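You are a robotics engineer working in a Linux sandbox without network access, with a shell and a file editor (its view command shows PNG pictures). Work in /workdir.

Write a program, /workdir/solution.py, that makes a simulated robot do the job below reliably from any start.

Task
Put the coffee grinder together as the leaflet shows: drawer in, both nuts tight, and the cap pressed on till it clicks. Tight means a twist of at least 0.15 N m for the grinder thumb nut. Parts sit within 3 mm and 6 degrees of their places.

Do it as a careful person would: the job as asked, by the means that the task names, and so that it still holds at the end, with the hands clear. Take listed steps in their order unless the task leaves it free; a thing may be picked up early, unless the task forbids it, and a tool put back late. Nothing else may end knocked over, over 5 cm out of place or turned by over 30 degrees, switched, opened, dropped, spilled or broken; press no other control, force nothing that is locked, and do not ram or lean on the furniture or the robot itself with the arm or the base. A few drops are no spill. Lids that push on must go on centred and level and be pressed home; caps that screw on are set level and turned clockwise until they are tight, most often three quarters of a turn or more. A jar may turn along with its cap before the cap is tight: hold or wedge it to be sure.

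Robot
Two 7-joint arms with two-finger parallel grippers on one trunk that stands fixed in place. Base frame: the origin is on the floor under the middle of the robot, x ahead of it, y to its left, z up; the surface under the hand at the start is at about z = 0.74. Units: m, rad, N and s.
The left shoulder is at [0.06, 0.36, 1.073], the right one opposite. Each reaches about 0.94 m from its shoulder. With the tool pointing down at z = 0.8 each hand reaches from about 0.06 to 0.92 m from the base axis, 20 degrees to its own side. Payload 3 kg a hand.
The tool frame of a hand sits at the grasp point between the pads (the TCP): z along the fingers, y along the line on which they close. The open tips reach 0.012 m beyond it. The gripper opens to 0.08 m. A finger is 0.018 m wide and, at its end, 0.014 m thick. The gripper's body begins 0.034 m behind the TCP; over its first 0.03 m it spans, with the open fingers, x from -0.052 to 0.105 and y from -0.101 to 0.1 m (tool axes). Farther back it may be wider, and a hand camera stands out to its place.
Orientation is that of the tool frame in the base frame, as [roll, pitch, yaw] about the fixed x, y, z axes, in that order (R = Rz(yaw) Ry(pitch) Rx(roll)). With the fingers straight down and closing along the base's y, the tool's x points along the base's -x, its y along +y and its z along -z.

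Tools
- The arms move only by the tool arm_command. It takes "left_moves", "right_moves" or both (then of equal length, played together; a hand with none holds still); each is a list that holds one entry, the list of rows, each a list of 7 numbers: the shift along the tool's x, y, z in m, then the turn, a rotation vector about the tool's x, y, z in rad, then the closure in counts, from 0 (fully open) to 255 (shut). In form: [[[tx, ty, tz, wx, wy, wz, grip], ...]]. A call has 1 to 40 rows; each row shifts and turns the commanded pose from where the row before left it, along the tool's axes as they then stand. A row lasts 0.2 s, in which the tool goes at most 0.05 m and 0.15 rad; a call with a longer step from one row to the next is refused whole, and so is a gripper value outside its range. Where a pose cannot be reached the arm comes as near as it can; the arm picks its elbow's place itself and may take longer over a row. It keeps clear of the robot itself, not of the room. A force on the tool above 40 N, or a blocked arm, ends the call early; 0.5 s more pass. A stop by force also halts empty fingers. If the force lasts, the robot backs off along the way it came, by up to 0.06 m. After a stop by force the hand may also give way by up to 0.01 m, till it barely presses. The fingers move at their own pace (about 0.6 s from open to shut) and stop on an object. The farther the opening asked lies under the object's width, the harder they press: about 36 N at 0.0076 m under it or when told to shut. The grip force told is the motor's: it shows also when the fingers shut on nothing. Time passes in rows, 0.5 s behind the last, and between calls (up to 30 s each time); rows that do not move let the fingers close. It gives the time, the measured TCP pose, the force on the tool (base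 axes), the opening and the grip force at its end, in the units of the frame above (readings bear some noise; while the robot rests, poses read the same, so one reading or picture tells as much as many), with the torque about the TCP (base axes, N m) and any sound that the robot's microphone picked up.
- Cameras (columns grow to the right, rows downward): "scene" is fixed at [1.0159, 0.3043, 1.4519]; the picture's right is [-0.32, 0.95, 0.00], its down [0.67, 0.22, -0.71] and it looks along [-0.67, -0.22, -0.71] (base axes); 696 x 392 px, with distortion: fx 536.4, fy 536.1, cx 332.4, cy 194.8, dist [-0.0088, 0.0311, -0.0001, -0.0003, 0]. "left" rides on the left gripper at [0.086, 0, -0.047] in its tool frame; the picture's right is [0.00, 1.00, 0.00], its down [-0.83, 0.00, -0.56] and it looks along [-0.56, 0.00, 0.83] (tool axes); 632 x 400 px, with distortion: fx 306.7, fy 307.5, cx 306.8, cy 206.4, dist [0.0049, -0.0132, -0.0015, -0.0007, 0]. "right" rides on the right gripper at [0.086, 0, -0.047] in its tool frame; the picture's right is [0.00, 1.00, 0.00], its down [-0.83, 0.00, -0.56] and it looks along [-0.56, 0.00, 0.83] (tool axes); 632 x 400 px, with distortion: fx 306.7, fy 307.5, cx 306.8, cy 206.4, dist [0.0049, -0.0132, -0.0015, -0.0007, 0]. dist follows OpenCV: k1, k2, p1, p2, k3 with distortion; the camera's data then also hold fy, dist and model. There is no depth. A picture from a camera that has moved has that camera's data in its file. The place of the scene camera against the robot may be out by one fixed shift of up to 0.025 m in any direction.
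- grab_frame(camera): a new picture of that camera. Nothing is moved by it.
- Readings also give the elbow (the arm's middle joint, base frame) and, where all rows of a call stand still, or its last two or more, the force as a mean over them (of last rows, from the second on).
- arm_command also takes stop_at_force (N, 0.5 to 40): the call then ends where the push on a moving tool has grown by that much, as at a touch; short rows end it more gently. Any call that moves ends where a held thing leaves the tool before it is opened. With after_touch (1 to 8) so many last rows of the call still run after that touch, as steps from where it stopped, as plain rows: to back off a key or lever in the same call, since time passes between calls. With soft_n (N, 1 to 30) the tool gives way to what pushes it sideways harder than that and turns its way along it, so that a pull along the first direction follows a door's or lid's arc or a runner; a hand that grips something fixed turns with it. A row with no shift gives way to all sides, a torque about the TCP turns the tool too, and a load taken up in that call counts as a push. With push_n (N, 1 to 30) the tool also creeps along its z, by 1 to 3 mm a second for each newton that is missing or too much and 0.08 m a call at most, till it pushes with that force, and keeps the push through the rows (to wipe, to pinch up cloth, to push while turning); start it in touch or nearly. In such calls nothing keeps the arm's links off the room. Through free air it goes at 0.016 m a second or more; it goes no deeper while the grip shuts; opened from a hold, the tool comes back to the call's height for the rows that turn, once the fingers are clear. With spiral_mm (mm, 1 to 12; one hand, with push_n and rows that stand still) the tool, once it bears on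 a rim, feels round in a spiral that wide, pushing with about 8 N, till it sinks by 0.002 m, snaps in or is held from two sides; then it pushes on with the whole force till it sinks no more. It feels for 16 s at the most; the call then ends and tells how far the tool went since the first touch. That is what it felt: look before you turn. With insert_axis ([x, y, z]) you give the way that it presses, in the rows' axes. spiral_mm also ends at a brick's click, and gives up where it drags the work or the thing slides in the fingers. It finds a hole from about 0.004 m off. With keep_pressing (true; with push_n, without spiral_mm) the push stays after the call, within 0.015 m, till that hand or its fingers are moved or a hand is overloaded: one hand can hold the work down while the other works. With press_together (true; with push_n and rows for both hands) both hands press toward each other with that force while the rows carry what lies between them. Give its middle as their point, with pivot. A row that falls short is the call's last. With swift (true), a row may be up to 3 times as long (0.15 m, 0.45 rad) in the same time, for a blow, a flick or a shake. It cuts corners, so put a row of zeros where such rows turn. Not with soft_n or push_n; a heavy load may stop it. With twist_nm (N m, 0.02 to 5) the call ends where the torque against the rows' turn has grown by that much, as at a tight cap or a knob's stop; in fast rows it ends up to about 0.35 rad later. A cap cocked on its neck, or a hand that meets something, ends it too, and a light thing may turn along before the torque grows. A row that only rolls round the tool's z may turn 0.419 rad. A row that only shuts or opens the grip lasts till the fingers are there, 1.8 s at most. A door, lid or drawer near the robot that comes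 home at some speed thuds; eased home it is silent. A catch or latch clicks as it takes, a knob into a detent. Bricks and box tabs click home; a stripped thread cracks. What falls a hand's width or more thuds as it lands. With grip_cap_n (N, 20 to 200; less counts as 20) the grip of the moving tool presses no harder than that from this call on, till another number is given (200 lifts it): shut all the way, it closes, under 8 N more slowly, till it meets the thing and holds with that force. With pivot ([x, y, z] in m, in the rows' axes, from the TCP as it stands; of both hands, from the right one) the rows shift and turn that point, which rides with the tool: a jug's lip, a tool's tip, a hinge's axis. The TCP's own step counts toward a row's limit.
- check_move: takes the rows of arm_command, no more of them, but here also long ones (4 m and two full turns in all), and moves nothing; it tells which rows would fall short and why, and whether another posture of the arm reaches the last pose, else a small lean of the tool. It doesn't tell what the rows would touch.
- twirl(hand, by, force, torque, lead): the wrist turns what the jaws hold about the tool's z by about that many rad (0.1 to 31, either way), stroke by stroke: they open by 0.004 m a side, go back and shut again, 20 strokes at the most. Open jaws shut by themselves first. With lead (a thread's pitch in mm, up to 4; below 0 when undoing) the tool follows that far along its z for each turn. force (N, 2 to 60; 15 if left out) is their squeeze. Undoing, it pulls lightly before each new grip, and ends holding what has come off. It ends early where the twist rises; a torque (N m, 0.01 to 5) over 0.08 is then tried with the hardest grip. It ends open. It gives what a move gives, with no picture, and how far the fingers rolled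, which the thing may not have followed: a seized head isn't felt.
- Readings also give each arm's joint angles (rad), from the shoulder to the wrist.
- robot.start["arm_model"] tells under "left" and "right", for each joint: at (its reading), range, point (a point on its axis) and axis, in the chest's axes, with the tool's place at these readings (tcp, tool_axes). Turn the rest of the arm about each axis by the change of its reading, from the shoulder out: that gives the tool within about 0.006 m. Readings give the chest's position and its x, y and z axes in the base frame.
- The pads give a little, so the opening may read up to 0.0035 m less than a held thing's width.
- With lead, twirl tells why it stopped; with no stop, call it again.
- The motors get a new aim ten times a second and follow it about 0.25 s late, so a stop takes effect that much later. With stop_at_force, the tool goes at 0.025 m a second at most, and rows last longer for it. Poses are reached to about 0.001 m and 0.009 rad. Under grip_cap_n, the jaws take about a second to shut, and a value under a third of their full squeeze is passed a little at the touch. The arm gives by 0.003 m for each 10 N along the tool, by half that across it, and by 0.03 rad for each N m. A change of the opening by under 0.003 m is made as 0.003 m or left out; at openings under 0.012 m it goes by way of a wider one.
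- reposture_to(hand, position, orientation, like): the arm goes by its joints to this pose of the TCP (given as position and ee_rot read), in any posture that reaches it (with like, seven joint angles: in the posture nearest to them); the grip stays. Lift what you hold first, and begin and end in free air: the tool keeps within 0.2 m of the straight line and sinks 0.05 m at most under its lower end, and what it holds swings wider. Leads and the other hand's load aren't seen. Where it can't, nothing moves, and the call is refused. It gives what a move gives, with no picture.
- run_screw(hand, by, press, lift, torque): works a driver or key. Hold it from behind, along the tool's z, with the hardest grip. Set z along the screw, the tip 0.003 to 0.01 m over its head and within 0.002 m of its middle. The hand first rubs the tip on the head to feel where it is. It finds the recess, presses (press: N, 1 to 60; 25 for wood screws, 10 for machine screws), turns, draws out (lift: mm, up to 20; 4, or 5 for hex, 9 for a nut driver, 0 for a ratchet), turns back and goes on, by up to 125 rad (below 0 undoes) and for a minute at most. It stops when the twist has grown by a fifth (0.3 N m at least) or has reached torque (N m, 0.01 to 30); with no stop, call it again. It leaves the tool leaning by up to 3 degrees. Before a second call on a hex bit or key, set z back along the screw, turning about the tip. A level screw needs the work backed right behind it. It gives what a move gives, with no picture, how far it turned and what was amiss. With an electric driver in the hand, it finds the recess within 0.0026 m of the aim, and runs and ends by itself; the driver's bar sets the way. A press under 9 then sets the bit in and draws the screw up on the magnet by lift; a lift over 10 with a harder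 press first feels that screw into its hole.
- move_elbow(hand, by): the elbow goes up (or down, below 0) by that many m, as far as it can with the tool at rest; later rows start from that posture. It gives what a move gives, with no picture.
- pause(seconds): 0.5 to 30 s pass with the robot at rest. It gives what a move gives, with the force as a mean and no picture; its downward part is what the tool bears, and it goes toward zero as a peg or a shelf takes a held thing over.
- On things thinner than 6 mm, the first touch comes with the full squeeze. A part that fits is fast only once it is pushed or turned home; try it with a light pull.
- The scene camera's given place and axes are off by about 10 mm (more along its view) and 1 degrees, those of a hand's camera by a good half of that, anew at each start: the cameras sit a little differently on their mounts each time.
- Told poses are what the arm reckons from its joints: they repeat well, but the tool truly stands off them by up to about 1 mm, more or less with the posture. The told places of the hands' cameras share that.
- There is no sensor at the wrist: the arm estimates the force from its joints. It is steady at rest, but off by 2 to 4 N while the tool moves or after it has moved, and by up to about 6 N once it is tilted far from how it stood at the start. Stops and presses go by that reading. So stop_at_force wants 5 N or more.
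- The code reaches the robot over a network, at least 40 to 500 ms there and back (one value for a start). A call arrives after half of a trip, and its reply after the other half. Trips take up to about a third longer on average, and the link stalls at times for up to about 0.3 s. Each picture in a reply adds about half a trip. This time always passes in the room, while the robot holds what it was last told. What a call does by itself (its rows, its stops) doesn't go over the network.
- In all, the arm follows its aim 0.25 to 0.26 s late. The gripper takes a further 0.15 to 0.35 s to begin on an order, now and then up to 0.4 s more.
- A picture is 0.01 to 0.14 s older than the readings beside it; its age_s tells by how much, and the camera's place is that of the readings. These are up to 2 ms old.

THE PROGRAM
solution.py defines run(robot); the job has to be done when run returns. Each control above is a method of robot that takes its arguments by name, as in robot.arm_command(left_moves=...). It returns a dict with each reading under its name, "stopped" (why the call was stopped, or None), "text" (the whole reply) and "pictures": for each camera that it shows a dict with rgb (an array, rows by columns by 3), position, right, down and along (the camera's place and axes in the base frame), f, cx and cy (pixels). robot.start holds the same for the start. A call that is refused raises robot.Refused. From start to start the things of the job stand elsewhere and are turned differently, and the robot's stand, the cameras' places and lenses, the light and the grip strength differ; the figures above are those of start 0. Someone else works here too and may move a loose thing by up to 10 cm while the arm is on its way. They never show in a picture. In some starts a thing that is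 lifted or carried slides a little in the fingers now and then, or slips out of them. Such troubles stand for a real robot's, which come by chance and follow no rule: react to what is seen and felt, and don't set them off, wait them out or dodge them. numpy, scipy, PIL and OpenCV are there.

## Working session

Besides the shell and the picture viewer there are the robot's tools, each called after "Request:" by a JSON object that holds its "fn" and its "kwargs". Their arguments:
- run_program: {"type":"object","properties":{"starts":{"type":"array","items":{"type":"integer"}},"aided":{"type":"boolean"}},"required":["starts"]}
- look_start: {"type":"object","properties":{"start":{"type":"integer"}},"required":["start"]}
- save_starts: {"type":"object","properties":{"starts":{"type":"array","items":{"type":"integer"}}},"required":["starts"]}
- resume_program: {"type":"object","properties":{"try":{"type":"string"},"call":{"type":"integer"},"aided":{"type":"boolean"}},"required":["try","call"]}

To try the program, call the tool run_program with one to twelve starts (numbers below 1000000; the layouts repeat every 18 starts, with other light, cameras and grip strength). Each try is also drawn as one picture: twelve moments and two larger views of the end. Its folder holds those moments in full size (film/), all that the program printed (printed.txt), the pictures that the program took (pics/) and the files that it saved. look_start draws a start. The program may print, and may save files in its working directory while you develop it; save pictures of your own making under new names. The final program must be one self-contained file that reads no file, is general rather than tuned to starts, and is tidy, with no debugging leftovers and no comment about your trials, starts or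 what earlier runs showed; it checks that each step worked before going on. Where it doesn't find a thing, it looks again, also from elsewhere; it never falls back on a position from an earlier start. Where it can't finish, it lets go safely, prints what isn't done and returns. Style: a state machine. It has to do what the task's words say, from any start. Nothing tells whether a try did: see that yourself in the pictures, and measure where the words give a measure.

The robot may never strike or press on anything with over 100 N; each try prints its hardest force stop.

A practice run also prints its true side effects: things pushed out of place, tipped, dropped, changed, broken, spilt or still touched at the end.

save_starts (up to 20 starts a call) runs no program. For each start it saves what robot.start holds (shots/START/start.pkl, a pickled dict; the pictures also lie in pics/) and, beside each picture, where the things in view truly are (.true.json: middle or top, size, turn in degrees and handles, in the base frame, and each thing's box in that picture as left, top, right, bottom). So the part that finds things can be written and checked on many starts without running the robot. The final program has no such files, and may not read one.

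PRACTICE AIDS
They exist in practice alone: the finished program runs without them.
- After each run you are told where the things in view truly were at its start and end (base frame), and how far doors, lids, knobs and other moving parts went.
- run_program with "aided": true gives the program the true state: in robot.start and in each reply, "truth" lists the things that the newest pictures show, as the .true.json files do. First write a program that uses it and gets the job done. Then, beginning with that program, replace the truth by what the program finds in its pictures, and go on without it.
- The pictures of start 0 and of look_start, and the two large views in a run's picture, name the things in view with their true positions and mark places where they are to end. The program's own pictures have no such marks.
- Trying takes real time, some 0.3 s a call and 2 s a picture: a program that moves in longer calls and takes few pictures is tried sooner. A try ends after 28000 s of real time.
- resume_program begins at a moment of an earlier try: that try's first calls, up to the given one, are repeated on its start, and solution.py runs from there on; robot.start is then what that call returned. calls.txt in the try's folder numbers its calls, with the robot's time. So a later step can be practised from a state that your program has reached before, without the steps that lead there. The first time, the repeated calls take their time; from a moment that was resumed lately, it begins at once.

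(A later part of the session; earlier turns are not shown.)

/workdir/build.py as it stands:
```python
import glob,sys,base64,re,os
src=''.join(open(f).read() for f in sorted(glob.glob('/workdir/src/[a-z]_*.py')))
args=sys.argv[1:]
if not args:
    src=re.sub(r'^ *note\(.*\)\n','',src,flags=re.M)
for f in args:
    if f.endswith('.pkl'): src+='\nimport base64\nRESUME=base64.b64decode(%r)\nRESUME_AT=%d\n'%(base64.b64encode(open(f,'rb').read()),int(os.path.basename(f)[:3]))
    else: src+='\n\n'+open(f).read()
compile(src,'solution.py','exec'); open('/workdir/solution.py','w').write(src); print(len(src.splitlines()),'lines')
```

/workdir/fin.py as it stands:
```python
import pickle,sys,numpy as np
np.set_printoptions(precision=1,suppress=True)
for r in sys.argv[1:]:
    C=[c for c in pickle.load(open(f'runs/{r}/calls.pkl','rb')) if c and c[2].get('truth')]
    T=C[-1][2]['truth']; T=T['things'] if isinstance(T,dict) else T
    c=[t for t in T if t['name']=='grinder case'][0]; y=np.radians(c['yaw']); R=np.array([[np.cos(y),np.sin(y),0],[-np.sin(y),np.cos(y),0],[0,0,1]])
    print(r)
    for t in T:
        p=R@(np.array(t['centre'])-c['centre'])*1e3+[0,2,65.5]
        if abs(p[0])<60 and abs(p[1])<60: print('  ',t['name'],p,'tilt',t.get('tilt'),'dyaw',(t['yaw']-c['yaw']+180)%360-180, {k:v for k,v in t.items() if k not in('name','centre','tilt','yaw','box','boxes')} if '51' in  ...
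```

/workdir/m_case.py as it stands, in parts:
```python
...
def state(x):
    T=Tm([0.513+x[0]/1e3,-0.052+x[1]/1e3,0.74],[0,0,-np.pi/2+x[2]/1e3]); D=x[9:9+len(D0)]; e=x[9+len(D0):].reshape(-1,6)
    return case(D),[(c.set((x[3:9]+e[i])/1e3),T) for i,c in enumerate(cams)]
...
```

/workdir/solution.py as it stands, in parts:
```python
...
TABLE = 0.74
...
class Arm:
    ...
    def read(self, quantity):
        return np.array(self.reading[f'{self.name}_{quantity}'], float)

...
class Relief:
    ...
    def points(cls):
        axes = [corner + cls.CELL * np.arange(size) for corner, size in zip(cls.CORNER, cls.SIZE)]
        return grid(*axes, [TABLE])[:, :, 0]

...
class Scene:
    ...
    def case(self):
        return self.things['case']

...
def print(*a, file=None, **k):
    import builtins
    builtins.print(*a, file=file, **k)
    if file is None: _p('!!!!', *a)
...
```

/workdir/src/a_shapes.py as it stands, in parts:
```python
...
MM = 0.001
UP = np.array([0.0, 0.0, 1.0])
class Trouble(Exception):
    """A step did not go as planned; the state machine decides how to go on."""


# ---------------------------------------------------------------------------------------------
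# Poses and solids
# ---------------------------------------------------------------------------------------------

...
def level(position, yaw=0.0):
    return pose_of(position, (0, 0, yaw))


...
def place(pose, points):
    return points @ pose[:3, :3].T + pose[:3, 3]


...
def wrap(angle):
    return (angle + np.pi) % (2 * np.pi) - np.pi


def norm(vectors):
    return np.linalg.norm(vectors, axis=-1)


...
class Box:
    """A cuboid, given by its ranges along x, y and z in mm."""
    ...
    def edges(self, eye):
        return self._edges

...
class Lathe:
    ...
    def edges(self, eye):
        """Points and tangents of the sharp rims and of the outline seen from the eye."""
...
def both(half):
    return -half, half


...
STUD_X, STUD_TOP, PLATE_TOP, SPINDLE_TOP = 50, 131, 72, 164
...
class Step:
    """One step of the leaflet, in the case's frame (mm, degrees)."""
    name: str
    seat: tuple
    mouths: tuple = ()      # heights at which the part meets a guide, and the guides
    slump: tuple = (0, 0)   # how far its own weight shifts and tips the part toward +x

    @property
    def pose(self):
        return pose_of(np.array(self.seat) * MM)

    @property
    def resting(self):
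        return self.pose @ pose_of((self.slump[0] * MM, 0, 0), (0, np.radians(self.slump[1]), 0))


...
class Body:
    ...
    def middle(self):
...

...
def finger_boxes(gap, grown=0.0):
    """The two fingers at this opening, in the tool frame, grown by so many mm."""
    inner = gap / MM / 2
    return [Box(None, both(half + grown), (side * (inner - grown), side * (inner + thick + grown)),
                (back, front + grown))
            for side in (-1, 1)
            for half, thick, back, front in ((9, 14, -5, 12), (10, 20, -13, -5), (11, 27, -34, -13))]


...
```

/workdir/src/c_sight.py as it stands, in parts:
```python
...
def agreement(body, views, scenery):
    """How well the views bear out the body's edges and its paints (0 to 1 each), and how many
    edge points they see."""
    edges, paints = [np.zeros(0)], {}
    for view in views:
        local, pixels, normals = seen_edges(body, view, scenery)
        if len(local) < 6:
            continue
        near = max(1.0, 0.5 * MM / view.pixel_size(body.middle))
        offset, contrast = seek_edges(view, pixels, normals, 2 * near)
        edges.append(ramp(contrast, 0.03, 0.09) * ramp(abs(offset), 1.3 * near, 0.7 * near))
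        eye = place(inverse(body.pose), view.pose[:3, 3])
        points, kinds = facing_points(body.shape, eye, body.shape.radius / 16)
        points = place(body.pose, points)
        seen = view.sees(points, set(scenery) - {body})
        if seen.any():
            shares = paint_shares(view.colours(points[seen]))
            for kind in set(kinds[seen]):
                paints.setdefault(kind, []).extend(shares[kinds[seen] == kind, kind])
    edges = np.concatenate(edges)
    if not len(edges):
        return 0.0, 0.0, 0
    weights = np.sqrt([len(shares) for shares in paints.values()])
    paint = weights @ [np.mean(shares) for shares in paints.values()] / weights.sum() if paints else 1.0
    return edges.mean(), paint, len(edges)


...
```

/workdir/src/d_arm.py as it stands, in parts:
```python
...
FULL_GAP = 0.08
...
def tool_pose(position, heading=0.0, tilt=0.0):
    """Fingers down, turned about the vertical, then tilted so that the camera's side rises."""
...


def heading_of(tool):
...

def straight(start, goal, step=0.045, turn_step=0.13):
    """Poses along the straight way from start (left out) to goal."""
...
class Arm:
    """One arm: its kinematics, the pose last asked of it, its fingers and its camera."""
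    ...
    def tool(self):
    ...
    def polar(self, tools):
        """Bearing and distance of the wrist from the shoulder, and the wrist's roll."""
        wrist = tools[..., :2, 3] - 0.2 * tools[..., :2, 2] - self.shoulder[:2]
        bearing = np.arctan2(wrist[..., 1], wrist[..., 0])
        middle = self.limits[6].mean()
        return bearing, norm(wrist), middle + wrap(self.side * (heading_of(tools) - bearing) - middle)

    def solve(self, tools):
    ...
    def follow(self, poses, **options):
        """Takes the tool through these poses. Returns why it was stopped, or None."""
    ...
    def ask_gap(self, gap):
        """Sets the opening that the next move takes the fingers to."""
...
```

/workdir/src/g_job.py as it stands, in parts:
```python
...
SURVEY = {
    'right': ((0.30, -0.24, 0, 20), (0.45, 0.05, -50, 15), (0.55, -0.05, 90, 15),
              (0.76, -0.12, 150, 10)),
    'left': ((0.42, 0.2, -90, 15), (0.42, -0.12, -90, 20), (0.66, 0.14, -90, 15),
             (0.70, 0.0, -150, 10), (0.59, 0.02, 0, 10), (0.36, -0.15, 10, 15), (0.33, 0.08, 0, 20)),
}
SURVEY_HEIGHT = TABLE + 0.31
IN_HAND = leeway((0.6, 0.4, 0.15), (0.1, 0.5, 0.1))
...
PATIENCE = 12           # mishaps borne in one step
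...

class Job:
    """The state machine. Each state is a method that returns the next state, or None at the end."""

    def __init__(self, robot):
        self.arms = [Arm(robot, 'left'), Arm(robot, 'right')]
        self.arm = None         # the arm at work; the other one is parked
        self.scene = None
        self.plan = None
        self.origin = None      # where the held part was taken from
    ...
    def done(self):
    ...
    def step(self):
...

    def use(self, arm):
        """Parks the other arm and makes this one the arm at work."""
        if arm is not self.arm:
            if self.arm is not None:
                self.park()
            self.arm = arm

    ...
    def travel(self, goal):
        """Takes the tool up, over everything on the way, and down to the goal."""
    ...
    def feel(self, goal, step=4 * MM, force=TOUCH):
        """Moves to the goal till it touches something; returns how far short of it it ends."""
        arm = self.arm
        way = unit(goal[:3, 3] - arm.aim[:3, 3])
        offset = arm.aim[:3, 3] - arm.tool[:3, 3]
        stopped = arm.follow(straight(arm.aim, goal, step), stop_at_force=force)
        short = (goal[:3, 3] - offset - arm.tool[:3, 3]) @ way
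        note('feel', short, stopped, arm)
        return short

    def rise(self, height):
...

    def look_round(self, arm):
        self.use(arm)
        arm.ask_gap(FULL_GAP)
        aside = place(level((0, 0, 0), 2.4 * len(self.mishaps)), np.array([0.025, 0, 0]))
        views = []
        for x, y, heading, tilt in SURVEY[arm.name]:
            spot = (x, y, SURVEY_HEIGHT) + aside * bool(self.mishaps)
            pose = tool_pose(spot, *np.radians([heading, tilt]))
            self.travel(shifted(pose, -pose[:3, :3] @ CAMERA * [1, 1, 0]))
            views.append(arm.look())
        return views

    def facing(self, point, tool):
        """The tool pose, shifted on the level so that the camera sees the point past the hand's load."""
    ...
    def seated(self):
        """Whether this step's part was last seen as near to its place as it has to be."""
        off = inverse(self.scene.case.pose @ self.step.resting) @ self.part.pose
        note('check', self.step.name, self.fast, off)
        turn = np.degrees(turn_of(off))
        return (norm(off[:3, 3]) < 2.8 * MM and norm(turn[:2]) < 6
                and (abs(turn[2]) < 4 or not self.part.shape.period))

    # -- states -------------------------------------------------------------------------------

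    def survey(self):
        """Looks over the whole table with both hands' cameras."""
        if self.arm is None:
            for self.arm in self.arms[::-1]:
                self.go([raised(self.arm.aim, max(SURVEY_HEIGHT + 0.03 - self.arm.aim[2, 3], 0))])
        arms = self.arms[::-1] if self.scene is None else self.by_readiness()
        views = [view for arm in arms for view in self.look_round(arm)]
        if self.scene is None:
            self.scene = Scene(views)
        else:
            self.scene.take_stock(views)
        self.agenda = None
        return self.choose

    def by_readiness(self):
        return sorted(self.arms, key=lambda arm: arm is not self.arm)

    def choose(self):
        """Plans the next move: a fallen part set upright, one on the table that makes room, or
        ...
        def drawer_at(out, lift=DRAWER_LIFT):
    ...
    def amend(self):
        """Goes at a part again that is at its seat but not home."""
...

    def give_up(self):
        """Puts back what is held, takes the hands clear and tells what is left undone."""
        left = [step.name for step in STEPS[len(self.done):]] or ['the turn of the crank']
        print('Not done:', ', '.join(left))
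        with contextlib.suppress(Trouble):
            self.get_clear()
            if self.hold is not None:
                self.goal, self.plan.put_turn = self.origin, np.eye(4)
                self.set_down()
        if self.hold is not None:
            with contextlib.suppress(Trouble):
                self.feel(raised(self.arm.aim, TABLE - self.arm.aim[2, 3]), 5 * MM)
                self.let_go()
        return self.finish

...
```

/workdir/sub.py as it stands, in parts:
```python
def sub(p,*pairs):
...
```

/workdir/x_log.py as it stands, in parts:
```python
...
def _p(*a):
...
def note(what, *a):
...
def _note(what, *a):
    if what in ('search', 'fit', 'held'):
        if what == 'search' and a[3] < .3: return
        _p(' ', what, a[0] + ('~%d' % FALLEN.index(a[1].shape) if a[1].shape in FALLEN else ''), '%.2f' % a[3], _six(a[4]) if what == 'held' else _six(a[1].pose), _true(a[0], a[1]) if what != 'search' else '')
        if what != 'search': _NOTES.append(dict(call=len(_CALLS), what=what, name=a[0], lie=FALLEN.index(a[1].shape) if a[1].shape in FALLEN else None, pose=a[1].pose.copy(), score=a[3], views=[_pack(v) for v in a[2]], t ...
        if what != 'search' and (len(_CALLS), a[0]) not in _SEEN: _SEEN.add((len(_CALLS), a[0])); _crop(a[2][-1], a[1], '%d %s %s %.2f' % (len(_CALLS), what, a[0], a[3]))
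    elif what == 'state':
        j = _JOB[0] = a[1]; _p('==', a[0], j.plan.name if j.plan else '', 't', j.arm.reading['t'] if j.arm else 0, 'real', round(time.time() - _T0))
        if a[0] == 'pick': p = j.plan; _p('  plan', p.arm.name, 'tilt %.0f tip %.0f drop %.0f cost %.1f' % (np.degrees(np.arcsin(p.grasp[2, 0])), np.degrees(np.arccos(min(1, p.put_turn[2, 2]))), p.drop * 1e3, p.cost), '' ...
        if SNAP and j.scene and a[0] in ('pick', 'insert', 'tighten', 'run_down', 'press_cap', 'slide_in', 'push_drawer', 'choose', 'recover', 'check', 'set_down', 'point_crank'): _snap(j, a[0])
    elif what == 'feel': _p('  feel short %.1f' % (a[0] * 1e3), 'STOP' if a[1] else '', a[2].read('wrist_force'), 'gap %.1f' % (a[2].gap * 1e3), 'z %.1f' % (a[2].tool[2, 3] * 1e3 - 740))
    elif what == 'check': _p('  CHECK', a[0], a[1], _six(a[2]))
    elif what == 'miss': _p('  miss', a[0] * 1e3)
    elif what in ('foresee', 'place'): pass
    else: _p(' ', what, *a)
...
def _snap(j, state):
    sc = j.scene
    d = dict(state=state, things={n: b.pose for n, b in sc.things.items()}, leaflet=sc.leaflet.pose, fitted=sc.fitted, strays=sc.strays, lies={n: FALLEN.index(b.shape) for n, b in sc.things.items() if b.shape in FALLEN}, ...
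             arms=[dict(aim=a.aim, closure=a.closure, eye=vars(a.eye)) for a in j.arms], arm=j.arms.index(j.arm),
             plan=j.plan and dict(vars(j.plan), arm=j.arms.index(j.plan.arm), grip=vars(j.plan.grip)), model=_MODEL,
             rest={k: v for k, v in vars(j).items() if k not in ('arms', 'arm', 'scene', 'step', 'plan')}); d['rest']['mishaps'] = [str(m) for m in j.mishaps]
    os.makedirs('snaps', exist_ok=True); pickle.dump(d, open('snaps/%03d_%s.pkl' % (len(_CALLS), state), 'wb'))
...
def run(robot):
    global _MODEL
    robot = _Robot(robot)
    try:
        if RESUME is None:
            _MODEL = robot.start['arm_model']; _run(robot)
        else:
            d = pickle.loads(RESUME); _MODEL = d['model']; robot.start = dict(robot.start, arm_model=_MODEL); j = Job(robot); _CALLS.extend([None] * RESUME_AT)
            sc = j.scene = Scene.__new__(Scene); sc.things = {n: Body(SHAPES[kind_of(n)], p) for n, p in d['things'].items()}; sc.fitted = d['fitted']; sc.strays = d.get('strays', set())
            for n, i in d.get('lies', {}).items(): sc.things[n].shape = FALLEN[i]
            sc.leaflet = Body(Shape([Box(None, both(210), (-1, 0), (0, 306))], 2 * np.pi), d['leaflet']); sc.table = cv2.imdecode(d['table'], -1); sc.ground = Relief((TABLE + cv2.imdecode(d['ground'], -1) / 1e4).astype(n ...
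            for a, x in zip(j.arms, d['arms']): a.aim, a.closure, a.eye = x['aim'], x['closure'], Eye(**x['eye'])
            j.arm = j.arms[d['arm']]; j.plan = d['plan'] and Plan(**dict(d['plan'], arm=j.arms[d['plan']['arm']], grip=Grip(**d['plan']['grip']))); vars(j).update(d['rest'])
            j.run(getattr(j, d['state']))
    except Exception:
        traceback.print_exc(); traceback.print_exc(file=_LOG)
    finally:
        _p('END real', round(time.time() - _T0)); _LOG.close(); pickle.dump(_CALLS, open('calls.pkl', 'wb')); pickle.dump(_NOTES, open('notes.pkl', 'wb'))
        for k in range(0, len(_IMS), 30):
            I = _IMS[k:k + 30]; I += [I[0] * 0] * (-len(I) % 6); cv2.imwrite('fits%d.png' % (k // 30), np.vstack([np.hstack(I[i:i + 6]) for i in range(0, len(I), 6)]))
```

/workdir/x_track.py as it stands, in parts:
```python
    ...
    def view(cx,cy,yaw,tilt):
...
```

Request:
{"fn": "resume_program", "kwargs": {"try": "028_start16", "call": 188, "aided": true}}

```text
start 16: the program ran to its end; ended at 979 s after 247 calls; force stops 0; side effects: none; picture: runs/030_start16/film.png
truly, at the start (base frame, m): grinder case middle [0.514, -0.064, 0.805], turned -174.0 degrees; grounds drawer middle [0.458, 0.111, 0.758], turned 72.0 degrees; grinding ring middle [0.339, 0.054, 0.752], turned -104.0 degrees; grinder spindle middle [0.64, -0.093, 0.798], turned -172.0 degrees; brass hopper middle [0.773, -0.019, 0.758], turned 9.0 degrees; green bridge middle [0.328, -0.151, 0.756], turned 180.0 degrees; black spacer middle [0.552, 0.064, 0.75], turned 169.0 degrees; grinder crank middle [0.671, 0.047, 0.759], turned -103.0 degrees; grinder thumb nut middle [0.364, -0.02, 0.747], turned 175.0 degrees; grinder thumb nut middle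 [0.297, 0.109, 0.747], turned 59.0 degrees; red dome cap middle [0.616, 0.024, 0.748], turned -71.0 degrees; grinder leaflet middle [0.516, -0.293, 0.873], turned 179.0 degrees; spindle block middle [0.64, -0.093, 0.75], turned -172.0 degrees; box leaflet middle [0.58, -0.506, 0.873], turned 0.0 degrees; centre cap middle [0.82, -0.125, 0.748], turned 180.0 degrees; bridge rest middle [0.328, -0.151, 0.746], turned 180.0 degrees
truly, at the end (base frame, m): grinder case middle [0.515, -0.066, 0.805], turned -175.0 degrees; grounds drawer middle [0.511, -0.035, 0.768], turned -175.0 degrees; grinding ring middle [0.515, -0.064, 0.812], turned -166.0 degrees; grinder spindle middle [0.514, -0.065, 0.853], turned 170.0 degrees; brass hopper middle [0.514, -0.064, 0.83], turned -125.0 degrees; green bridge middle [0.515, -0.064, 0.856], turned 6.0 degrees; black spacer middle [0.514, -0.065, 0.87], turned 168.0 degrees; grinder crank middle [0.476, -0.067, 0.897], turned -177.0 degrees; grinder thumb nut middle [0.564, -0.059, 0.867], turned 178.0 degrees; grinder thumb nut middle [0.465, -0.068, 0.867], turned -12.0 degrees; red dome cap middle [0.513, -0.065, 0.905], turned -51.0 degrees
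bridge: the bridge has to be set right on the table first
```

```bash
cd /workdir; OMP_NUM_THREADS=1 python3 t_b.py 027_start77 027_start83 027_start84 027_start86 028_start11 030_start16 | cut -c1-230; python3 fin.py 028_start11 030_start16 | grep "start\|crank\|cap\|spindle\|bridge"
```

```text
start77 drop 8 bre b-0.9 | nu1 b-0.7 | nu2 b-0.7 | spr b-0.8 | crk b-0.7 cr(0.76) x0.4 tilt 4.0 yaw 0.5 | cap b-1.1 cr(0.73) x-0.5 tilt 2.7 yaw 0.7 cap -0.2,0.7
start83 drop 8 bre b0.1 | nu1 b0.4 | nu2 b0.1 | spr b0.2 | crk b0.1 cr(0.67) x1.1 tilt 3.9 yaw -0.1 | cap b0.2 cr(0.74) x1.1 tilt 2.8 yaw -0.9 cap 1.4,1.4
start84 drop 8 bre b-0.9 | nu1 b-0.5 | nu2 b-0.8 | spr b-0.8 | crk b-0.0 cr(0.84) x1.0 tilt 3.5 yaw -0.2 | cap b-0.8 cr(0.71) x0.4 tilt 4.5 yaw -0.0 cap 1.4,0.4
start86 drop 8 bre b0.0 | nu1 b-0.8 | nu2 b-0.9 | spr b-0.9 | crk b-0.6 cr(0.53) x0.4 tilt 3.9 yaw -2.3 | cap b-1.6 cr(0.65) x0.7 tilt 1.9 yaw -4.5 cap 1.0,-1.3
start11 drop 8 bre b0.3 | nu1 b-0.1 | nu2 b-0.3 | spr b-0.3 | crk b-0.1 cr(0.74) x1.0 tilt 3.7 yaw 0.0 | cap b-0.0 cr(0.79) x1.1 tilt 3.7 yaw -0.0 cap 2.0,-1.9
start16 drop 8 bre b-0.1 | nu1 b-0.4 | nu2 b-0.2 | spr b-0.1 | crk b-0.5 cr(0.76) x0.7 tilt 3.6 yaw -0.3 | cap b-0.2 cr(0.77) x0.8 tilt 3.3 yaw -2.0 cap 1.6,1.4
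028_start11
   grinder spindle [  0.1  -1.2 113.5] tilt 2 dyaw 45.0 
   green bridge [ -0.2  -0.2 116.5] tilt 0 dyaw 0.0 
   grinder crank [ 39.1  -2.3 156.5] tilt 5 dyaw 0.0 
   red dome cap [  1.4  -1.7 165.5] tilt 2 dyaw 36.0 
030_start16
   grinder spindle [  0.9   0.9 113.5] tilt 1 dyaw -15.0 
   green bridge [ -0.2   0.  116.5] tilt 0 dyaw -179.0 
   grinder crank [ 38.9  -0.4 157.5] tilt 4 dyaw -2.0 
   red dome cap [  1.9   0.8 165.5] tilt 1 dyaw 124.0 
```

```bash
cd /workdir; python3 build.py; awk 'length>100{print FILENAME":"FNR": "length}' src/*.py | tr '\n' ' '; python3 -m pyflakes solution.py 2>&1 | head; python3 - <<'E'
import ast,re
s=open('/workdir/solution.py').read(); t=ast.parse(s); names=set()
for n in ast.walk(t):
    if isinstance(n,(ast.FunctionDef,ast.ClassDef)): names.add(n.name)
    if isinstance(n,ast.Name) and n.id.isupper(): names.add(n.id)
print([n for n in names if len(re.findall(r'\b'+n+r'\b',s))<2])
for f in ast.walk(t):
    if isinstance(f,ast.FunctionDef):
        st={n.id for n in ast.walk(f) if isinstance(n,ast.Name) and isinstance(n.ctx,ast.Store)}|{a.arg for a in f.args.args}; ld={n.id for n in ast.walk(f) if isinstance(n,ast.Name) and isinstance(n.ctx,ast.Load)}
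        if st-ld-{'_','self'}: print(f.name,st-ld-{'_','self'})
E
awk 'length>100 && !/^ *note\(/' src/*.py
```

```text
2597 lines
src/a_shapes.py:387: 101 src/c_sight.py:27: 102 src/c_sight.py:60: 101 src/c_sight.py:121: 107 src/c_sight.py:158: 104 src/c_sight.py:190: 102 src/c_sight.py:205: 101 src/c_sight.py:261: 101 src/c_sight.py:277: 103 src/d_arm.py:92: 102 src/d_arm.py:129: 102 src/d_arm.py:141: 101 src/d_arm.py:189: 102 src/d_arm.py:195: 132 src/d_arm.py:198: 101 src/f_plan.py:356: 102 src/g_job.py:12: 101 src/g_job.py:211: 105 src/g_job.py:244: 107 src/g_job.py:435: 102 src/g_job.py:565: 124 src/g_job.py:601: 135 src/g_job.py:650: 102 
python3.13: No module named pyflakes
[]
edges {'eye'}
feel {'stopped'}
            for half, thick, back, front in ((9, 14, -5, 12), (10, 20, -13, -5), (11, 27, -34, -13))]
    """Painted points of a shape that an eye far off (in the shape's frame) sees, and their paints."""
    offset = steps[best + 1] + 0.25 * (before - after) / np.minimum(before - 2 * peak + after, -1e-6)
                    rows, columns = np.c_[rows, moved, moved], np.r_[columns, slots[view.eye], slots[view]]
    paint = weights @ [np.mean(shares) for shares in paints.values()] / weights.sum() if paints else 1.0
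                image = cv2.GaussianBlur(view.image, (0, 0), blur) / view.eye.white.astype(np.float32)
        """What the body shows from above: edge points with directions, and weighted paint points."""
    """The leaning leaflet as a body: its origin is at the middle of its foot, y toward the parts."""
    foot = middle * [1, 1, 0] + TABLE * UP + ahead * (middle[2] - TABLE) * normal[2] / (normal @ ahead)
        return bearing, norm(wrist), middle + wrap(self.side * (heading_of(tools) - bearing) - middle)
        length = norm(goal[:3, 3] - start[:3, 3]) + 0.2 * norm(lean) + 0.05 * abs(np.diff(bearing)[0])
        """The tool poses; those for which the arm would have to stretch sink toward their floors."""
        """Brings the elbow back on top if it has wandered aside, as the plans take it to be there."""
        """Turns the shoulder to face ahead, which leaves the most room before it; the tool stays."""
    place first, or that of a neighbour out of its way. Returns the plan and its goal on the table."""
             (0.70, 0.0, -150, 10), (0.59, 0.02, 0, 10), (0.36, -0.15, 10, 15), (0.33, 0.08, 0, 20)),
        """The tool pose, shifted on the level so that the camera sees the point past the hand's load."""
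        self.travel(self.facing(place(self.scene.case.pose, PLATE_TOP * MM * UP), drawer_at(0, 0.16)))
        """Brings the crank to point as in the leaflet, by closing the fingers on its knob's place."""
```

```bash
cd /workdir; cp -r src src_bak8; cat > /tmp/e7.py <<'E'
from sub import sub
sub('a_shapes.py', '''    inner = gap / MM / 2
    return [Box(None, both(half + grown), (side * (inner - grown), side * (inner + thick + grown)),
                (back, front + grown))
            for side in (-1, 1)
            for half, thick, back, front in ((9, 14, -5, 12), (10, 20, -13, -5), (11, 27, -34, -13))]
''', '''    inner = gap / MM / 2
    sections = (9, 14, -5, 12), (10, 20, -13, -5), (11, 27, -34, -13)
    return [Box(None, both(half + grown), (side * (inner - grown), side * (inner + thick + grown)),
                (back, front + grown))
            for side in (-1, 1) for half, thick, back, front in sections]
''', '''    """A step did not go as planned; the state machine decides how to go on."""
''', '''    """A step did not go as planned; the state machine decides how to go on."""


# Pictures that show too little may also leave a computation without an answer.
FAULTS = (Trouble, ValueError, LookupError, cv2.error)
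''')
sub('c_sight.py', '''"""Painted points of a shape that an eye far off (in the shape's frame) sees, and their paints."""''',
'''"""Painted points of a shape that an eye sees, and their paints; all in the shape's frame."""''',
'''    offset = steps[best + 1] + 0.25 * (before - after) / np.minimum(before - 2 * peak + after, -1e-6)
''', '''    bend = np.minimum(before - 2 * peak + after, -1e-6)
    offset = steps[best + 1] + 0.25 * (before - after) / bend
''', '''                    rows, columns = np.c_[rows, moved, moved], np.r_[columns, slots[view.eye], slots[view]]
''', '''                    rows = np.c_[rows, moved, moved]
                    columns = np.r_[columns, slots[view.eye], slots[view]]
''', '''    weights = np.sqrt([len(shares) for shares in paints.values()])
    paint = weights @ [np.mean(shares) for shares in paints.values()] / weights.sum() if paints else 1.0
    return edges.mean(), paint, len(edges)
''', '''    means = [np.mean(shares) for shares in paints.values()]
    weights = np.sqrt([len(shares) for shares in paints.values()])
    return edges.mean(), np.average(means, weights=weights) if paints else 1.0, len(edges)
''', '''                image = cv2.GaussianBlur(view.image, (0, 0), blur) / view.eye.white.astype(np.float32)
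''', '''                image = cv2.GaussianBlur(view.image, (0, 0), blur) / np.float32(view.eye.white)
''', '''"""What the body shows from above: edge points with directions, and weighted paint points."""''',
'''"""What the body shows from above: edge points with directions, weighted paint points."""''',
'''"""The leaning leaflet as a body: its origin is at the middle of its foot, y toward the parts."""''',
'''"""The leaning leaflet as a body, with its origin amid its foot and y toward the parts."""''',
'''    foot = middle * [1, 1, 0] + TABLE * UP + ahead * (middle[2] - TABLE) * normal[2] / (normal @ ahead)
''', '''    foot = middle + (middle[2] - TABLE) * (ahead * normal[2] / (normal @ ahead) - UP)
''')
sub('d_arm.py', '''        middle = self.limits[6].mean()
        return bearing, norm(wrist), middle + wrap(self.side * (heading_of(tools) - bearing) - middle)
''', '''        roll, middle = self.side * (heading_of(tools) - bearing), self.limits[6].mean()
        return bearing, norm(wrist), middle + wrap(roll - middle)
''', '''        length = norm(goal[:3, 3] - start[:3, 3]) + 0.2 * norm(lean) + 0.05 * abs(np.diff(bearing)[0])
''', '''        length = norm(goal[:3, 3] - start[:3, 3]) + 0.2 * norm(lean) + 0.05 * np.ptp(bearing)
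''', '''"""The tool poses; those for which the arm would have to stretch sink toward their floors."""''',
'''"""The tool poses; those that would stretch the arm sink toward their floors."""''',
'''"""Brings the elbow back on top if it has wandered aside, as the plans take it to be there."""''',
'''"""Brings the elbow back on top, where the plans take it to be, if it has wandered."""''',
'''"""Turns the shoulder to face ahead, which leaves the most room before it; the tool stays."""''',
'''"""Turns the shoulder to face ahead, which leaves most room before it; the tool stays."""''')
sub('f_plan.py', '''    place first, or that of a neighbour out of its way. Returns the plan and its goal on the table."""''',
'''    place first, or that of a neighbour out of its way. Returns the plan and its goal."""''')
sub('g_job.py', '''    'left': ((0.42, 0.2, -90, 15), (0.42, -0.12, -90, 20), (0.66, 0.14, -90, 15),
             (0.70, 0.0, -150, 10), (0.59, 0.02, 0, 10), (0.36, -0.15, 10, 15), (0.33, 0.08, 0, 20)),
''', '''    'left': ((0.42, 0.2, -90, 15), (0.42, -0.12, -90, 20), (0.66, 0.14, -90, 15),
             (0.70, 0.0, -150, 10), (0.59, 0.02, 0, 10), (0.36, -0.15, 10, 15),
             (0.33, 0.08, 0, 20)),
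''', '''"""The tool pose, shifted on the level so that the camera sees the point past the hand's load."""''',
'''"""The tool pose, shifted on the level till the camera sees the point past the load."""''',
'''        self.travel(self.facing(place(self.scene.case.pose, PLATE_TOP * MM * UP), drawer_at(0, 0.16)))
''', '''        plate = place(self.scene.case.pose, PLATE_TOP * MM * UP)
        self.travel(self.facing(plate, drawer_at(0, 0.16)))
''', '''"""Brings the crank to point as in the leaflet, by closing the fingers on its knob's place."""''',
'''"""Makes the crank point as in the leaflet, by closing the fingers on its knob's place."""''',
'''        stopped = arm.follow(straight(arm.aim, goal, step), stop_at_force=force)
        short = (goal[:3, 3] - offset - arm.tool[:3, 3]) @ way
        note('feel', short, stopped, arm)
        return short
''', '''        arm.follow(straight(arm.aim, goal, step), stop_at_force=force)
        note('feel', (goal[:3, 3] - offset - arm.tool[:3, 3]) @ way, arm.reading['stopped'], arm)
        return (goal[:3, 3] - offset - arm.tool[:3, 3]) @ way
''')
s = open('/workdir/src/g_job.py').read()
a = s.index('class Job:'); b = s.index('    @property\n    def done(self)')
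s = s[:a] + '''class Worker:
    """What the states of the job share: the work in hand, and ways of moving and looking."""

    def __init__(self, robot):
        self.arms = [Arm(robot, 'left'), Arm(robot, 'right')]
        self.arm = None         # the arm at work; the other one is parked
        self.scene = None
        self.plan = None
        self.hold = None        # the pose of the held part in the tool frame

''' + s[b:]
s = s.replace('''    # -- states -------------------------------------------------------------------------------

''', '''
class Job(Worker):
    """The state machine. Each state is a method that returns the next state, or None at the end.

    survey -> choose, which leads on to one of
        pick -> slide_in -> push_drawer -> check -> choose          (the drawer)
        pick -> insert -> check -> choose                           (parts that are laid on)
        pick -> insert -> run_down -> tighten -> check -> choose    (the nuts)
        pick -> insert -> press_cap -> check -> choose              (the cap)
        pick -> set_down -> choose, or shove_case -> survey         (to make room)
        point_crank -> finish                                       (once all parts are fitted)
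    A part that is not home goes from check to amend. Any other mishap leads to recover, and too
    many in one step to give_up.
    """

    def __init__(self, robot):
        super().__init__(robot)
        self.state = self.survey
        self.origin = None      # where the held part was taken from
        self.goal = None        # where it is to stand on the table, if it is not bound for its seat
        self.retries = 0        # how often it was offered to its seat in vain
        self.agenda = None      # moves on the table that come first; None till they are planned
        self.on_seat = False    # this step's part was let go at its seat
        self.fast = False       # and, if a nut or the cap, has come tight or clicked
        self.slack = 0.0        # how far a nut has yet to run down
        self.idle_twists = []   # what the wrist reads there while nothing resists it
        self.mishaps = []       # of this step

    def run(self):
        while self.state is not None:
            note('state', self.state.__name__, self)
            try:
                self.state = self.state()
            except FAULTS as fault:
                note('fault', fault)
                self.state = self.setback(str(fault), self.recover)

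    def setback(self, reason, remedy):
        """Tells of a mishap, and returns the state that deals with it as long as patience lasts."""
        print(f'{self.step.name}: {reason}')
        self.mishaps.append(reason)
        return remedy if len(self.mishaps) <= PATIENCE else self.give_up

''')
open('/workdir/src/g_job.py', 'w').write(s)
sub('g_job.py', '''    def look_round(self, arm):
        self.use(arm)
        arm.ask_gap(FULL_GAP)
        aside = place(level((0, 0, 0), 2.4 * len(self.mishaps)), np.array([0.025, 0, 0]))
        views = []
        for x, y, heading, tilt in SURVEY[arm.name]:
            spot = (x, y, SURVEY_HEIGHT) + aside * bool(self.mishaps)
            pose = tool_pose(spot, *np.radians([heading, tilt]))
''', '''    def look_round(self, arm, attempt):
        """This arm's pictures of the table; each further attempt takes them from elsewhere."""
        self.use(arm)
        arm.ask_gap(FULL_GAP)
        aside = place(level((0, 0, 0), 2.4 * attempt), np.array([0.025 * bool(attempt), 0, 0]))
        views = []
        for x, y, heading, tilt in SURVEY[arm.name]:
            pose = tool_pose((x, y, SURVEY_HEIGHT) + aside, *np.radians([heading, tilt]))
''', 'self.look_round(arm)]', 'self.look_round(arm, len(self.mishaps))]',
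'''        note('check', self.step.name, self.fast, off)''', '''        note('check', self.step.name, '', off)''',
'''    def by_readiness(self):
        return sorted(self.arms, key=lambda arm: arm is not self.arm)

''', '', '''    def use(self, arm):''', '''    def by_readiness(self):
        return sorted(self.arms, key=lambda arm: arm is not self.arm)

    def use(self, arm):''')
s = open('/workdir/src/g_job.py').read()
a = s.index('    def give_up(self)')
s = s[:a] + s[a:].replace('contextlib.suppress(Trouble)', 'contextlib.suppress(*FAULTS)')
open('/workdir/src/g_job.py', 'w').write(s)
s = open('/workdir/x_log.py').read()
s = s.replace("j.run(getattr(j, d['state']))", "j.state = getattr(j, d['state']); j.run()").replace("if k not in ('arms', 'arm', 'scene', 'step', 'plan')", "if k not in ('arms', 'arm', 'scene', 'step', 'plan', 'state')")
s = s.replace("    elif what in ('foresee', 'place'): pass", "    elif what == 'fault':\n        if not isinstance(a[0], Trouble): _p('FAULT', traceback.format_exc())\n    elif what in ('foresee', 'place'): pass")
open('/workdir/x_log.py', 'w').write(s)
E
PYTHONPATH=/workdir python3 /tmp/e7.py; python3 build.py; awk 'length>100' solution.py; grep -n "^class Job" -B4 solution.py | head; sed -n '/^class Job/,$p' solution.py | sed -n '38,125p'
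```

```text
2620 lines
2155-        return (norm(off[:3, 3]) < 2.8 * MM and norm(turn[:2]) < 6
2156-                and (abs(turn[2]) < 4 or not self.part.shape.period))
2157-
2158-
2159:class Job(Worker):
        self.mishaps.append(reason)
        return remedy if len(self.mishaps) <= PATIENCE else self.give_up

    def survey(self):
        """Looks over the whole table with both hands' cameras."""
        if self.arm is None:
            for self.arm in self.arms[::-1]:
                self.go([raised(self.arm.aim, max(SURVEY_HEIGHT + 0.03 - self.arm.aim[2, 3], 0))])
        arms = self.arms[::-1] if self.scene is None else self.by_readiness()
        views = [view for arm in arms for view in self.look_round(arm, len(self.mishaps))]
        if self.scene is None:
            self.scene = Scene(views)
        else:
            self.scene.take_stock(views)
        self.agenda = None
        return self.choose

    def choose(self):
        """Plans the next move: a fallen part set upright, one on the table that makes room, or
        this step's part to its seat."""
        scene, step, arms = self.scene, self.step, self.by_readiness()
        self.plan, self.goal, self.retries, self.on_seat, self.fast = None, None, 0, False, False
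        for name in ('case', step.name):
            if name not in scene.things:
                scene.strays.add(name)
                raise Trouble(f'the {name} was not found')
        if len(self.done) == len(STEPS):
            return self.point_crank
        in_order = not scene.fallen and not scene.case.leans
        if self.agenda is None and in_order:
            self.agenda = [] if self.done else plan_workplace(scene, arms)
        foreseen = bool(self.agenda) and in_order
        if foreseen:
            name, self.goal = self.agenda.pop(0)
            self.plan = plan_table_move(name, scene.things, scene.ground, self.goal, arms)
        elif scene.case.leans:
            self.plan, self.goal = plan_unpropping('case', scene, arms)
            self.retries = 1
        else:
            self.plan, self.goal = plan_next(scene, arms)
            if self.plan is None:
                return self.setback('there is no room to take the part', self.shove_case)
        if self.plan is None:
            raise Trouble('no way was found to make the next move')
        if self.goal is None or foreseen:
            return self.pick
        return self.setback(f'the {self.kind} has to be set right on the table first', self.pick)

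    def shove_case(self):
        """Pushes the case a little way off, to make room for the hand."""
        shove = plan_shove(self.scene, self.by_readiness())
        if shove is None:
            raise Trouble('no way was found to make room')
        arm, tool, shift = shove
        back = -SHOVE_ROOM * unit(shift)
        self.use(arm)
        arm.ask_gap(SHOVE_GAP)
        self.travel(raised(shifted(tool, back), HOVER))
        if self.feel(shifted(tool, back), 5 * MM) > 5 * MM:
            raise Trouble('the fingers met something beside the case')
        short = self.feel(shifted(tool, shift), 3 * MM, SHOVE)
        self.scene.move('case', shifted(self.scene.case.pose, shift - short * unit(shift)))
        self.go([shifted(arm.aim, back), raised(shifted(arm.aim, back), HOVER)])
        return self.survey

    def pick(self):
        """Lines the open fingers up on the part by sight, grips it and lifts it."""
        plan, scene, arm = self.plan, self.scene, self.plan.arm
        self.use(arm)
        before, shape = self.part.pose, self.part.shape

        def standing():
            part = self.part
            if part.shape.period or part.leans:
                return part.settled @ plan.pick_turn
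            return level(part.position, yaw_of(before)) @ plan.pick_turn

        arm.ask_gap(plan.grip.opening(14))
        self.travel(raised(standing() @ plan.grasp, HOVER))
        for _ in range(3):
            views, last = [arm.look()], self.part.position
            if not scene.find_near(plan.name, views, 0.03):
                raise Trouble(f'the {self.kind} is not where it was')
            change = inverse(before) @ self.part.pose
            if (self.part.shape is not shape or norm(change[:3, 3]) > 7 * MM
                    or shape.period and abs(yaw_of(change)) > 0.15):
                self.agenda = None
                return self.setback(f'the {self.kind} lies otherwise than it did', self.choose)
```

```bash
cd /workdir; ls; ls runs | tail -5; wc -l solution.py src/*.py; cat build.py; cat x_log.py | head -80
```

```text
ba.py
build.py
delta0.npy
dev.py
dv.py
explore_lib.py
fin.py
lay.py
lg
m_case.py
m_parts.py
meas.py
mkdrop.py
mont.py
pfit.py
pics
runs
shots
solution.py
src
src_bak1
src_bak2
src_bak3
src_bak4
src_bak5
src_bak6
src_bak7
src_bak8
start0
sub.py
t_16.py
t_6.py
t_6b.py
t_6c.py
t_6d.py
t_6e.py
t_78.py
t_78b.py
t_81.py
t_9.py
t_a.py
t_b.py
t_ba.py
t_br.py
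t_col.py
t_d.py
t_det.py
t_dr.py
t_el.py
t_f.py
t_fall.py
t_flip.py
t_fs.py
t_h.py
t_k.py
t_mk.py
t_n.py
t_nm.py
t_nut.py
t_plan.py
t_prof.py
t_pu.py
t_q.py
t_r.py
t_scene.py
t_sh.py
t_sl.py
t_sp.py
t_tr.py
t_v.py
t_v2.py
t_v3.py
t_work.py
t_x.py
tab.py
v
x_cm.py
x_drop.py
x_exp.py
x_log.py
x_track.py
x_tw.py
028_start24
028_start3
028_start9
029_start24
030_start16
  2620 solution.py
   398 src/a_shapes.py
   161 src/b_views.py
   285 src/c_sight.py
   220 src/d_arm.py
   289 src/e_scene.py
   544 src/f_plan.py
   743 src/g_job.py
  5260 total
import glob,sys,base64,re,os
src=''.join(open(f).read() for f in sorted(glob.glob('/workdir/src/[a-z]_*.py')))
args=sys.argv[1:]
if not args:
    src=re.sub(r'^ *note\(.*\)\n','',src,flags=re.M)
for f in args:
    if f.endswith('.pkl'): src+='\nimport base64\nRESUME=base64.b64decode(%r)\nRESUME_AT=%d\n'%(base64.b64encode(open(f,'rb').read()),int(os.path.basename(f)[:3]))
    else: src+='\n\n'+open(f).read()
compile(src,'solution.py','exec'); open('/workdir/solution.py','w').write(src); print(len(src.splitlines()),'lines')
import pickle, time, traceback, os
np.set_printoptions(precision=1, suppress=True, linewidth=170)
_IMS = []; _NOTES = []; _JOB = [None]; _PACKED = {}
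def _pack(v):
    if v not in _PACKED: _PACKED[v] = dict({k: x for k, x in vars(v).items() if k not in ('image', 'rgb', 'features', 'eye', 'foreground')}, png=cv2.imencode('.png', v.rgb)[1], correction=v.eye.correction, white=v.eye.white, gap=2 * (v.foreground[0].shape.solids[3].low[1] + .0015))
    return _PACKED[v]
def _six(T): return str(np.r_[T[:3, 3] * 1e3, np.degrees(turn_of(T))])
def _crop(v, b, tag):
    P, _ = b.shape.edges(place(inverse(b.pose), v.pose[:3, 3])); P = place(b.pose, P); uv = v.project(P[v.sees(P, [b])])
    if len(uv) < 3: return
    lo = np.clip(uv.min(0) - 15, 0, None).astype(int); hi = np.minimum(uv.max(0) + 15, v.size).astype(int); sc = min(3, 310 / (hi - lo)[0], 230 / (hi - lo)[1])
    im = cv2.resize(v.rgb[lo[1]:hi[1], lo[0]:hi[0], ::-1], None, fx=sc, fy=sc, interpolation=cv2.INTER_CUBIC); im = (255 * (im / 255.) ** 0.7).astype(np.uint8)
    for u in (uv - lo + .5) * sc - .5: cv2.circle(im, tuple(np.round(u * 16).astype(int)), 10, (255, 0, 255), -1, cv2.LINE_AA, 4)
    out = np.zeros((232, 312, 3), np.uint8); out[:im.shape[0], :im.shape[1]] = im; cv2.putText(out, tag, (2, 226), 0, .45, (0, 255, 255), 1); _IMS.append(out)
_LOG = open('log.txt', 'w'); _CALLS = []; _T0 = time.time()
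def _p(*a):
    print(len(_CALLS), *a, file=_LOG, flush=True)
_SEEN = set(); _TRUTH = [None]
_TN = {'case': 'grinder case', 'drawer': 'grounds drawer', 'ring': 'grinding ring', 'spindle': 'grinder spindle', 'hopper': 'brass hopper', 'bridge': 'green bridge', 'spacer': 'black spacer', 'crank': 'grinder crank', 'nut': 'grinder thumb nut', 'cap': 'red dome cap', 'block': 'spindle block'}
def _true(name, b):
    T = _TRUTH[0]
    if not T: return ''
    T = [t for t in (T['things'] if isinstance(T, dict) else T) if t['name'] == _TN[kind_of(name)]]
    if not T: return '| unseen'
    t = min(T, key=lambda t: norm(t['centre'] - b.middle))
    return '| true-mine %s tilt %s' % ((t['centre'] - b.middle) * 1e3, t.get('tilt')) + (' dyaw %.1f' % np.degrees(wrap(np.radians(t['yaw']) - yaw_of(b.pose))) if b.shape.period else '')
def note(what, *a):
    try: _note(what, *a)
    except Exception: traceback.print_exc(file=_LOG)
def _note(what, *a):
    if what in ('search', 'fit', 'held'):
        if what == 'search' and a[3] < .3: return
        _p(' ', what, a[0] + ('~%d' % FALLEN.index(a[1].shape) if a[1].shape in FALLEN else ''), '%.2f' % a[3], _six(a[4]) if what == 'held' else _six(a[1].pose), _true(a[0], a[1]) if what != 'search' else '')
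        if what != 'search': _NOTES.append(dict(call=len(_CALLS), what=what, name=a[0], lie=FALLEN.index(a[1].shape) if a[1].shape in FALLEN else None, pose=a[1].pose.copy(), score=a[3], views=[_pack(v) for v in a[2]], things={n: b.pose.copy() for n, b in _JOB[0].scene.things.items()}))
        if what != 'search' and (len(_CALLS), a[0]) not in _SEEN: _SEEN.add((len(_CALLS), a[0])); _crop(a[2][-1], a[1], '%d %s %s %.2f' % (len(_CALLS), what, a[0], a[3]))
    elif what == 'state':
        j = _JOB[0] = a[1]; _p('==', a[0], j.plan.name if j.plan else '', 't', j.arm.reading['t'] if j.arm else 0, 'real', round(time.time() - _T0))
        if a[0] == 'pick': p = j.plan; _p('  plan', p.arm.name, 'tilt %.0f tip %.0f drop %.0f cost %.1f' % (np.degrees(np.arcsin(p.grasp[2, 0])), np.degrees(np.arccos(min(1, p.put_turn[2, 2]))), p.drop * 1e3, p.cost), '' if j.goal is None else _six(j.goal))
        if SNAP and j.scene and a[0] in ('pick', 'insert', 'tighten', 'run_down', 'press_cap', 'slide_in', 'push_drawer', 'choose', 'recover', 'check', 'set_down', 'point_crank'): _snap(j, a[0])
    elif what == 'feel': _p('  feel short %.1f' % (a[0] * 1e3), 'STOP' if a[1] else '', a[2].read('wrist_force'), 'gap %.1f' % (a[2].gap * 1e3), 'z %.1f' % (a[2].tool[2, 3] * 1e3 - 740))
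    elif what == 'check': _p('  CHECK', a[0], a[1], _six(a[2]))
    elif what == 'miss': _p('  miss', a[0] * 1e3)
    elif what == 'fault':
        if not isinstance(a[0], Trouble): _p('FAULT', traceback.format_exc())
    elif what in ('foresee', 'place'): pass
    else: _p(' ', what, *a)
SNAP = True
def _snap(j, state):
    sc = j.scene
    d = dict(state=state, things={n: b.pose for n, b in sc.things.items()}, leaflet=sc.leaflet.pose, fitted=sc.fitted, strays=sc.strays, lies={n: FALLEN.index(b.shape) for n, b in sc.things.items() if b.shape in FALLEN}, ground=cv2.imencode('.png', ((sc.ground.heights - TABLE) * 1e4).astype(np.uint16))[1], table=cv2.imencode('.png', sc.table)[1],
             arms=[dict(aim=a.aim, closure=a.closure, eye=vars(a.eye)) for a in j.arms], arm=j.arms.index(j.arm),
             plan=j.plan and dict(vars(j.plan), arm=j.arms.index(j.plan.arm), grip=vars(j.plan.grip)), model=_MODEL,
             rest={k: v for k, v in vars(j).items() if k not in ('arms', 'arm', 'scene', 'step', 'plan', 'state')}); d['rest']['mishaps'] = [str(m) for m in j.mishaps]
    os.makedirs('snaps', exist_ok=True); pickle.dump(d, open('snaps/%03d_%s.pkl' % (len(_CALLS), state), 'wb'))
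class _Robot:
    def __init__(s, r): s._r = r; s.start = r.start; s.Refused = r.Refused
    def __getattr__(s, n):
        def f(**k):
            r = getattr(s._r, n)(**k); _CALLS.append((n, k, {a: b for a, b in r.items() if a != 'pictures'}))
            _TRUTH[0] = r.get('truth') or _TRUTH[0]
            extra = [l for l in r['text'].splitlines() if not l.startswith(('t:', 'left', 'right', 'chest', 'truth'))]
            extra = [e for e in extra if 'changed by as much as was asked' not in e and not e.startswith('stops so far')]
            if n != 'grab_frame' and extra: _p('    text:', *[e[:260] for e in extra])
            return r
        return f
_run = run
def print(*a, file=None, **k):
    import builtins
    builtins.print(*a, file=file, **k)
    if file is None: _p('!!!!', *a)
RESUME = None
def run(robot):
    global _MODEL
    robot = _Robot(robot)
    try:
        if RESUME is None:
            _MODEL = robot.start['arm_model']; _run(robot)
        else:
            d = pickle.loads(RESUME); _MODEL = d['model']; robot.start = dict(robot.start, arm_model=_MODEL); j = Job(robot); _CALLS.extend([None] * RESUME_AT)
            sc = j.scene = Scene.__new__(Scene); sc.things = {n: Body(SHAPES[kind_of(n)], p) for n, p in d['things'].items()}; sc.fitted = d['fitted']; sc.strays = d.get('strays', set())
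```

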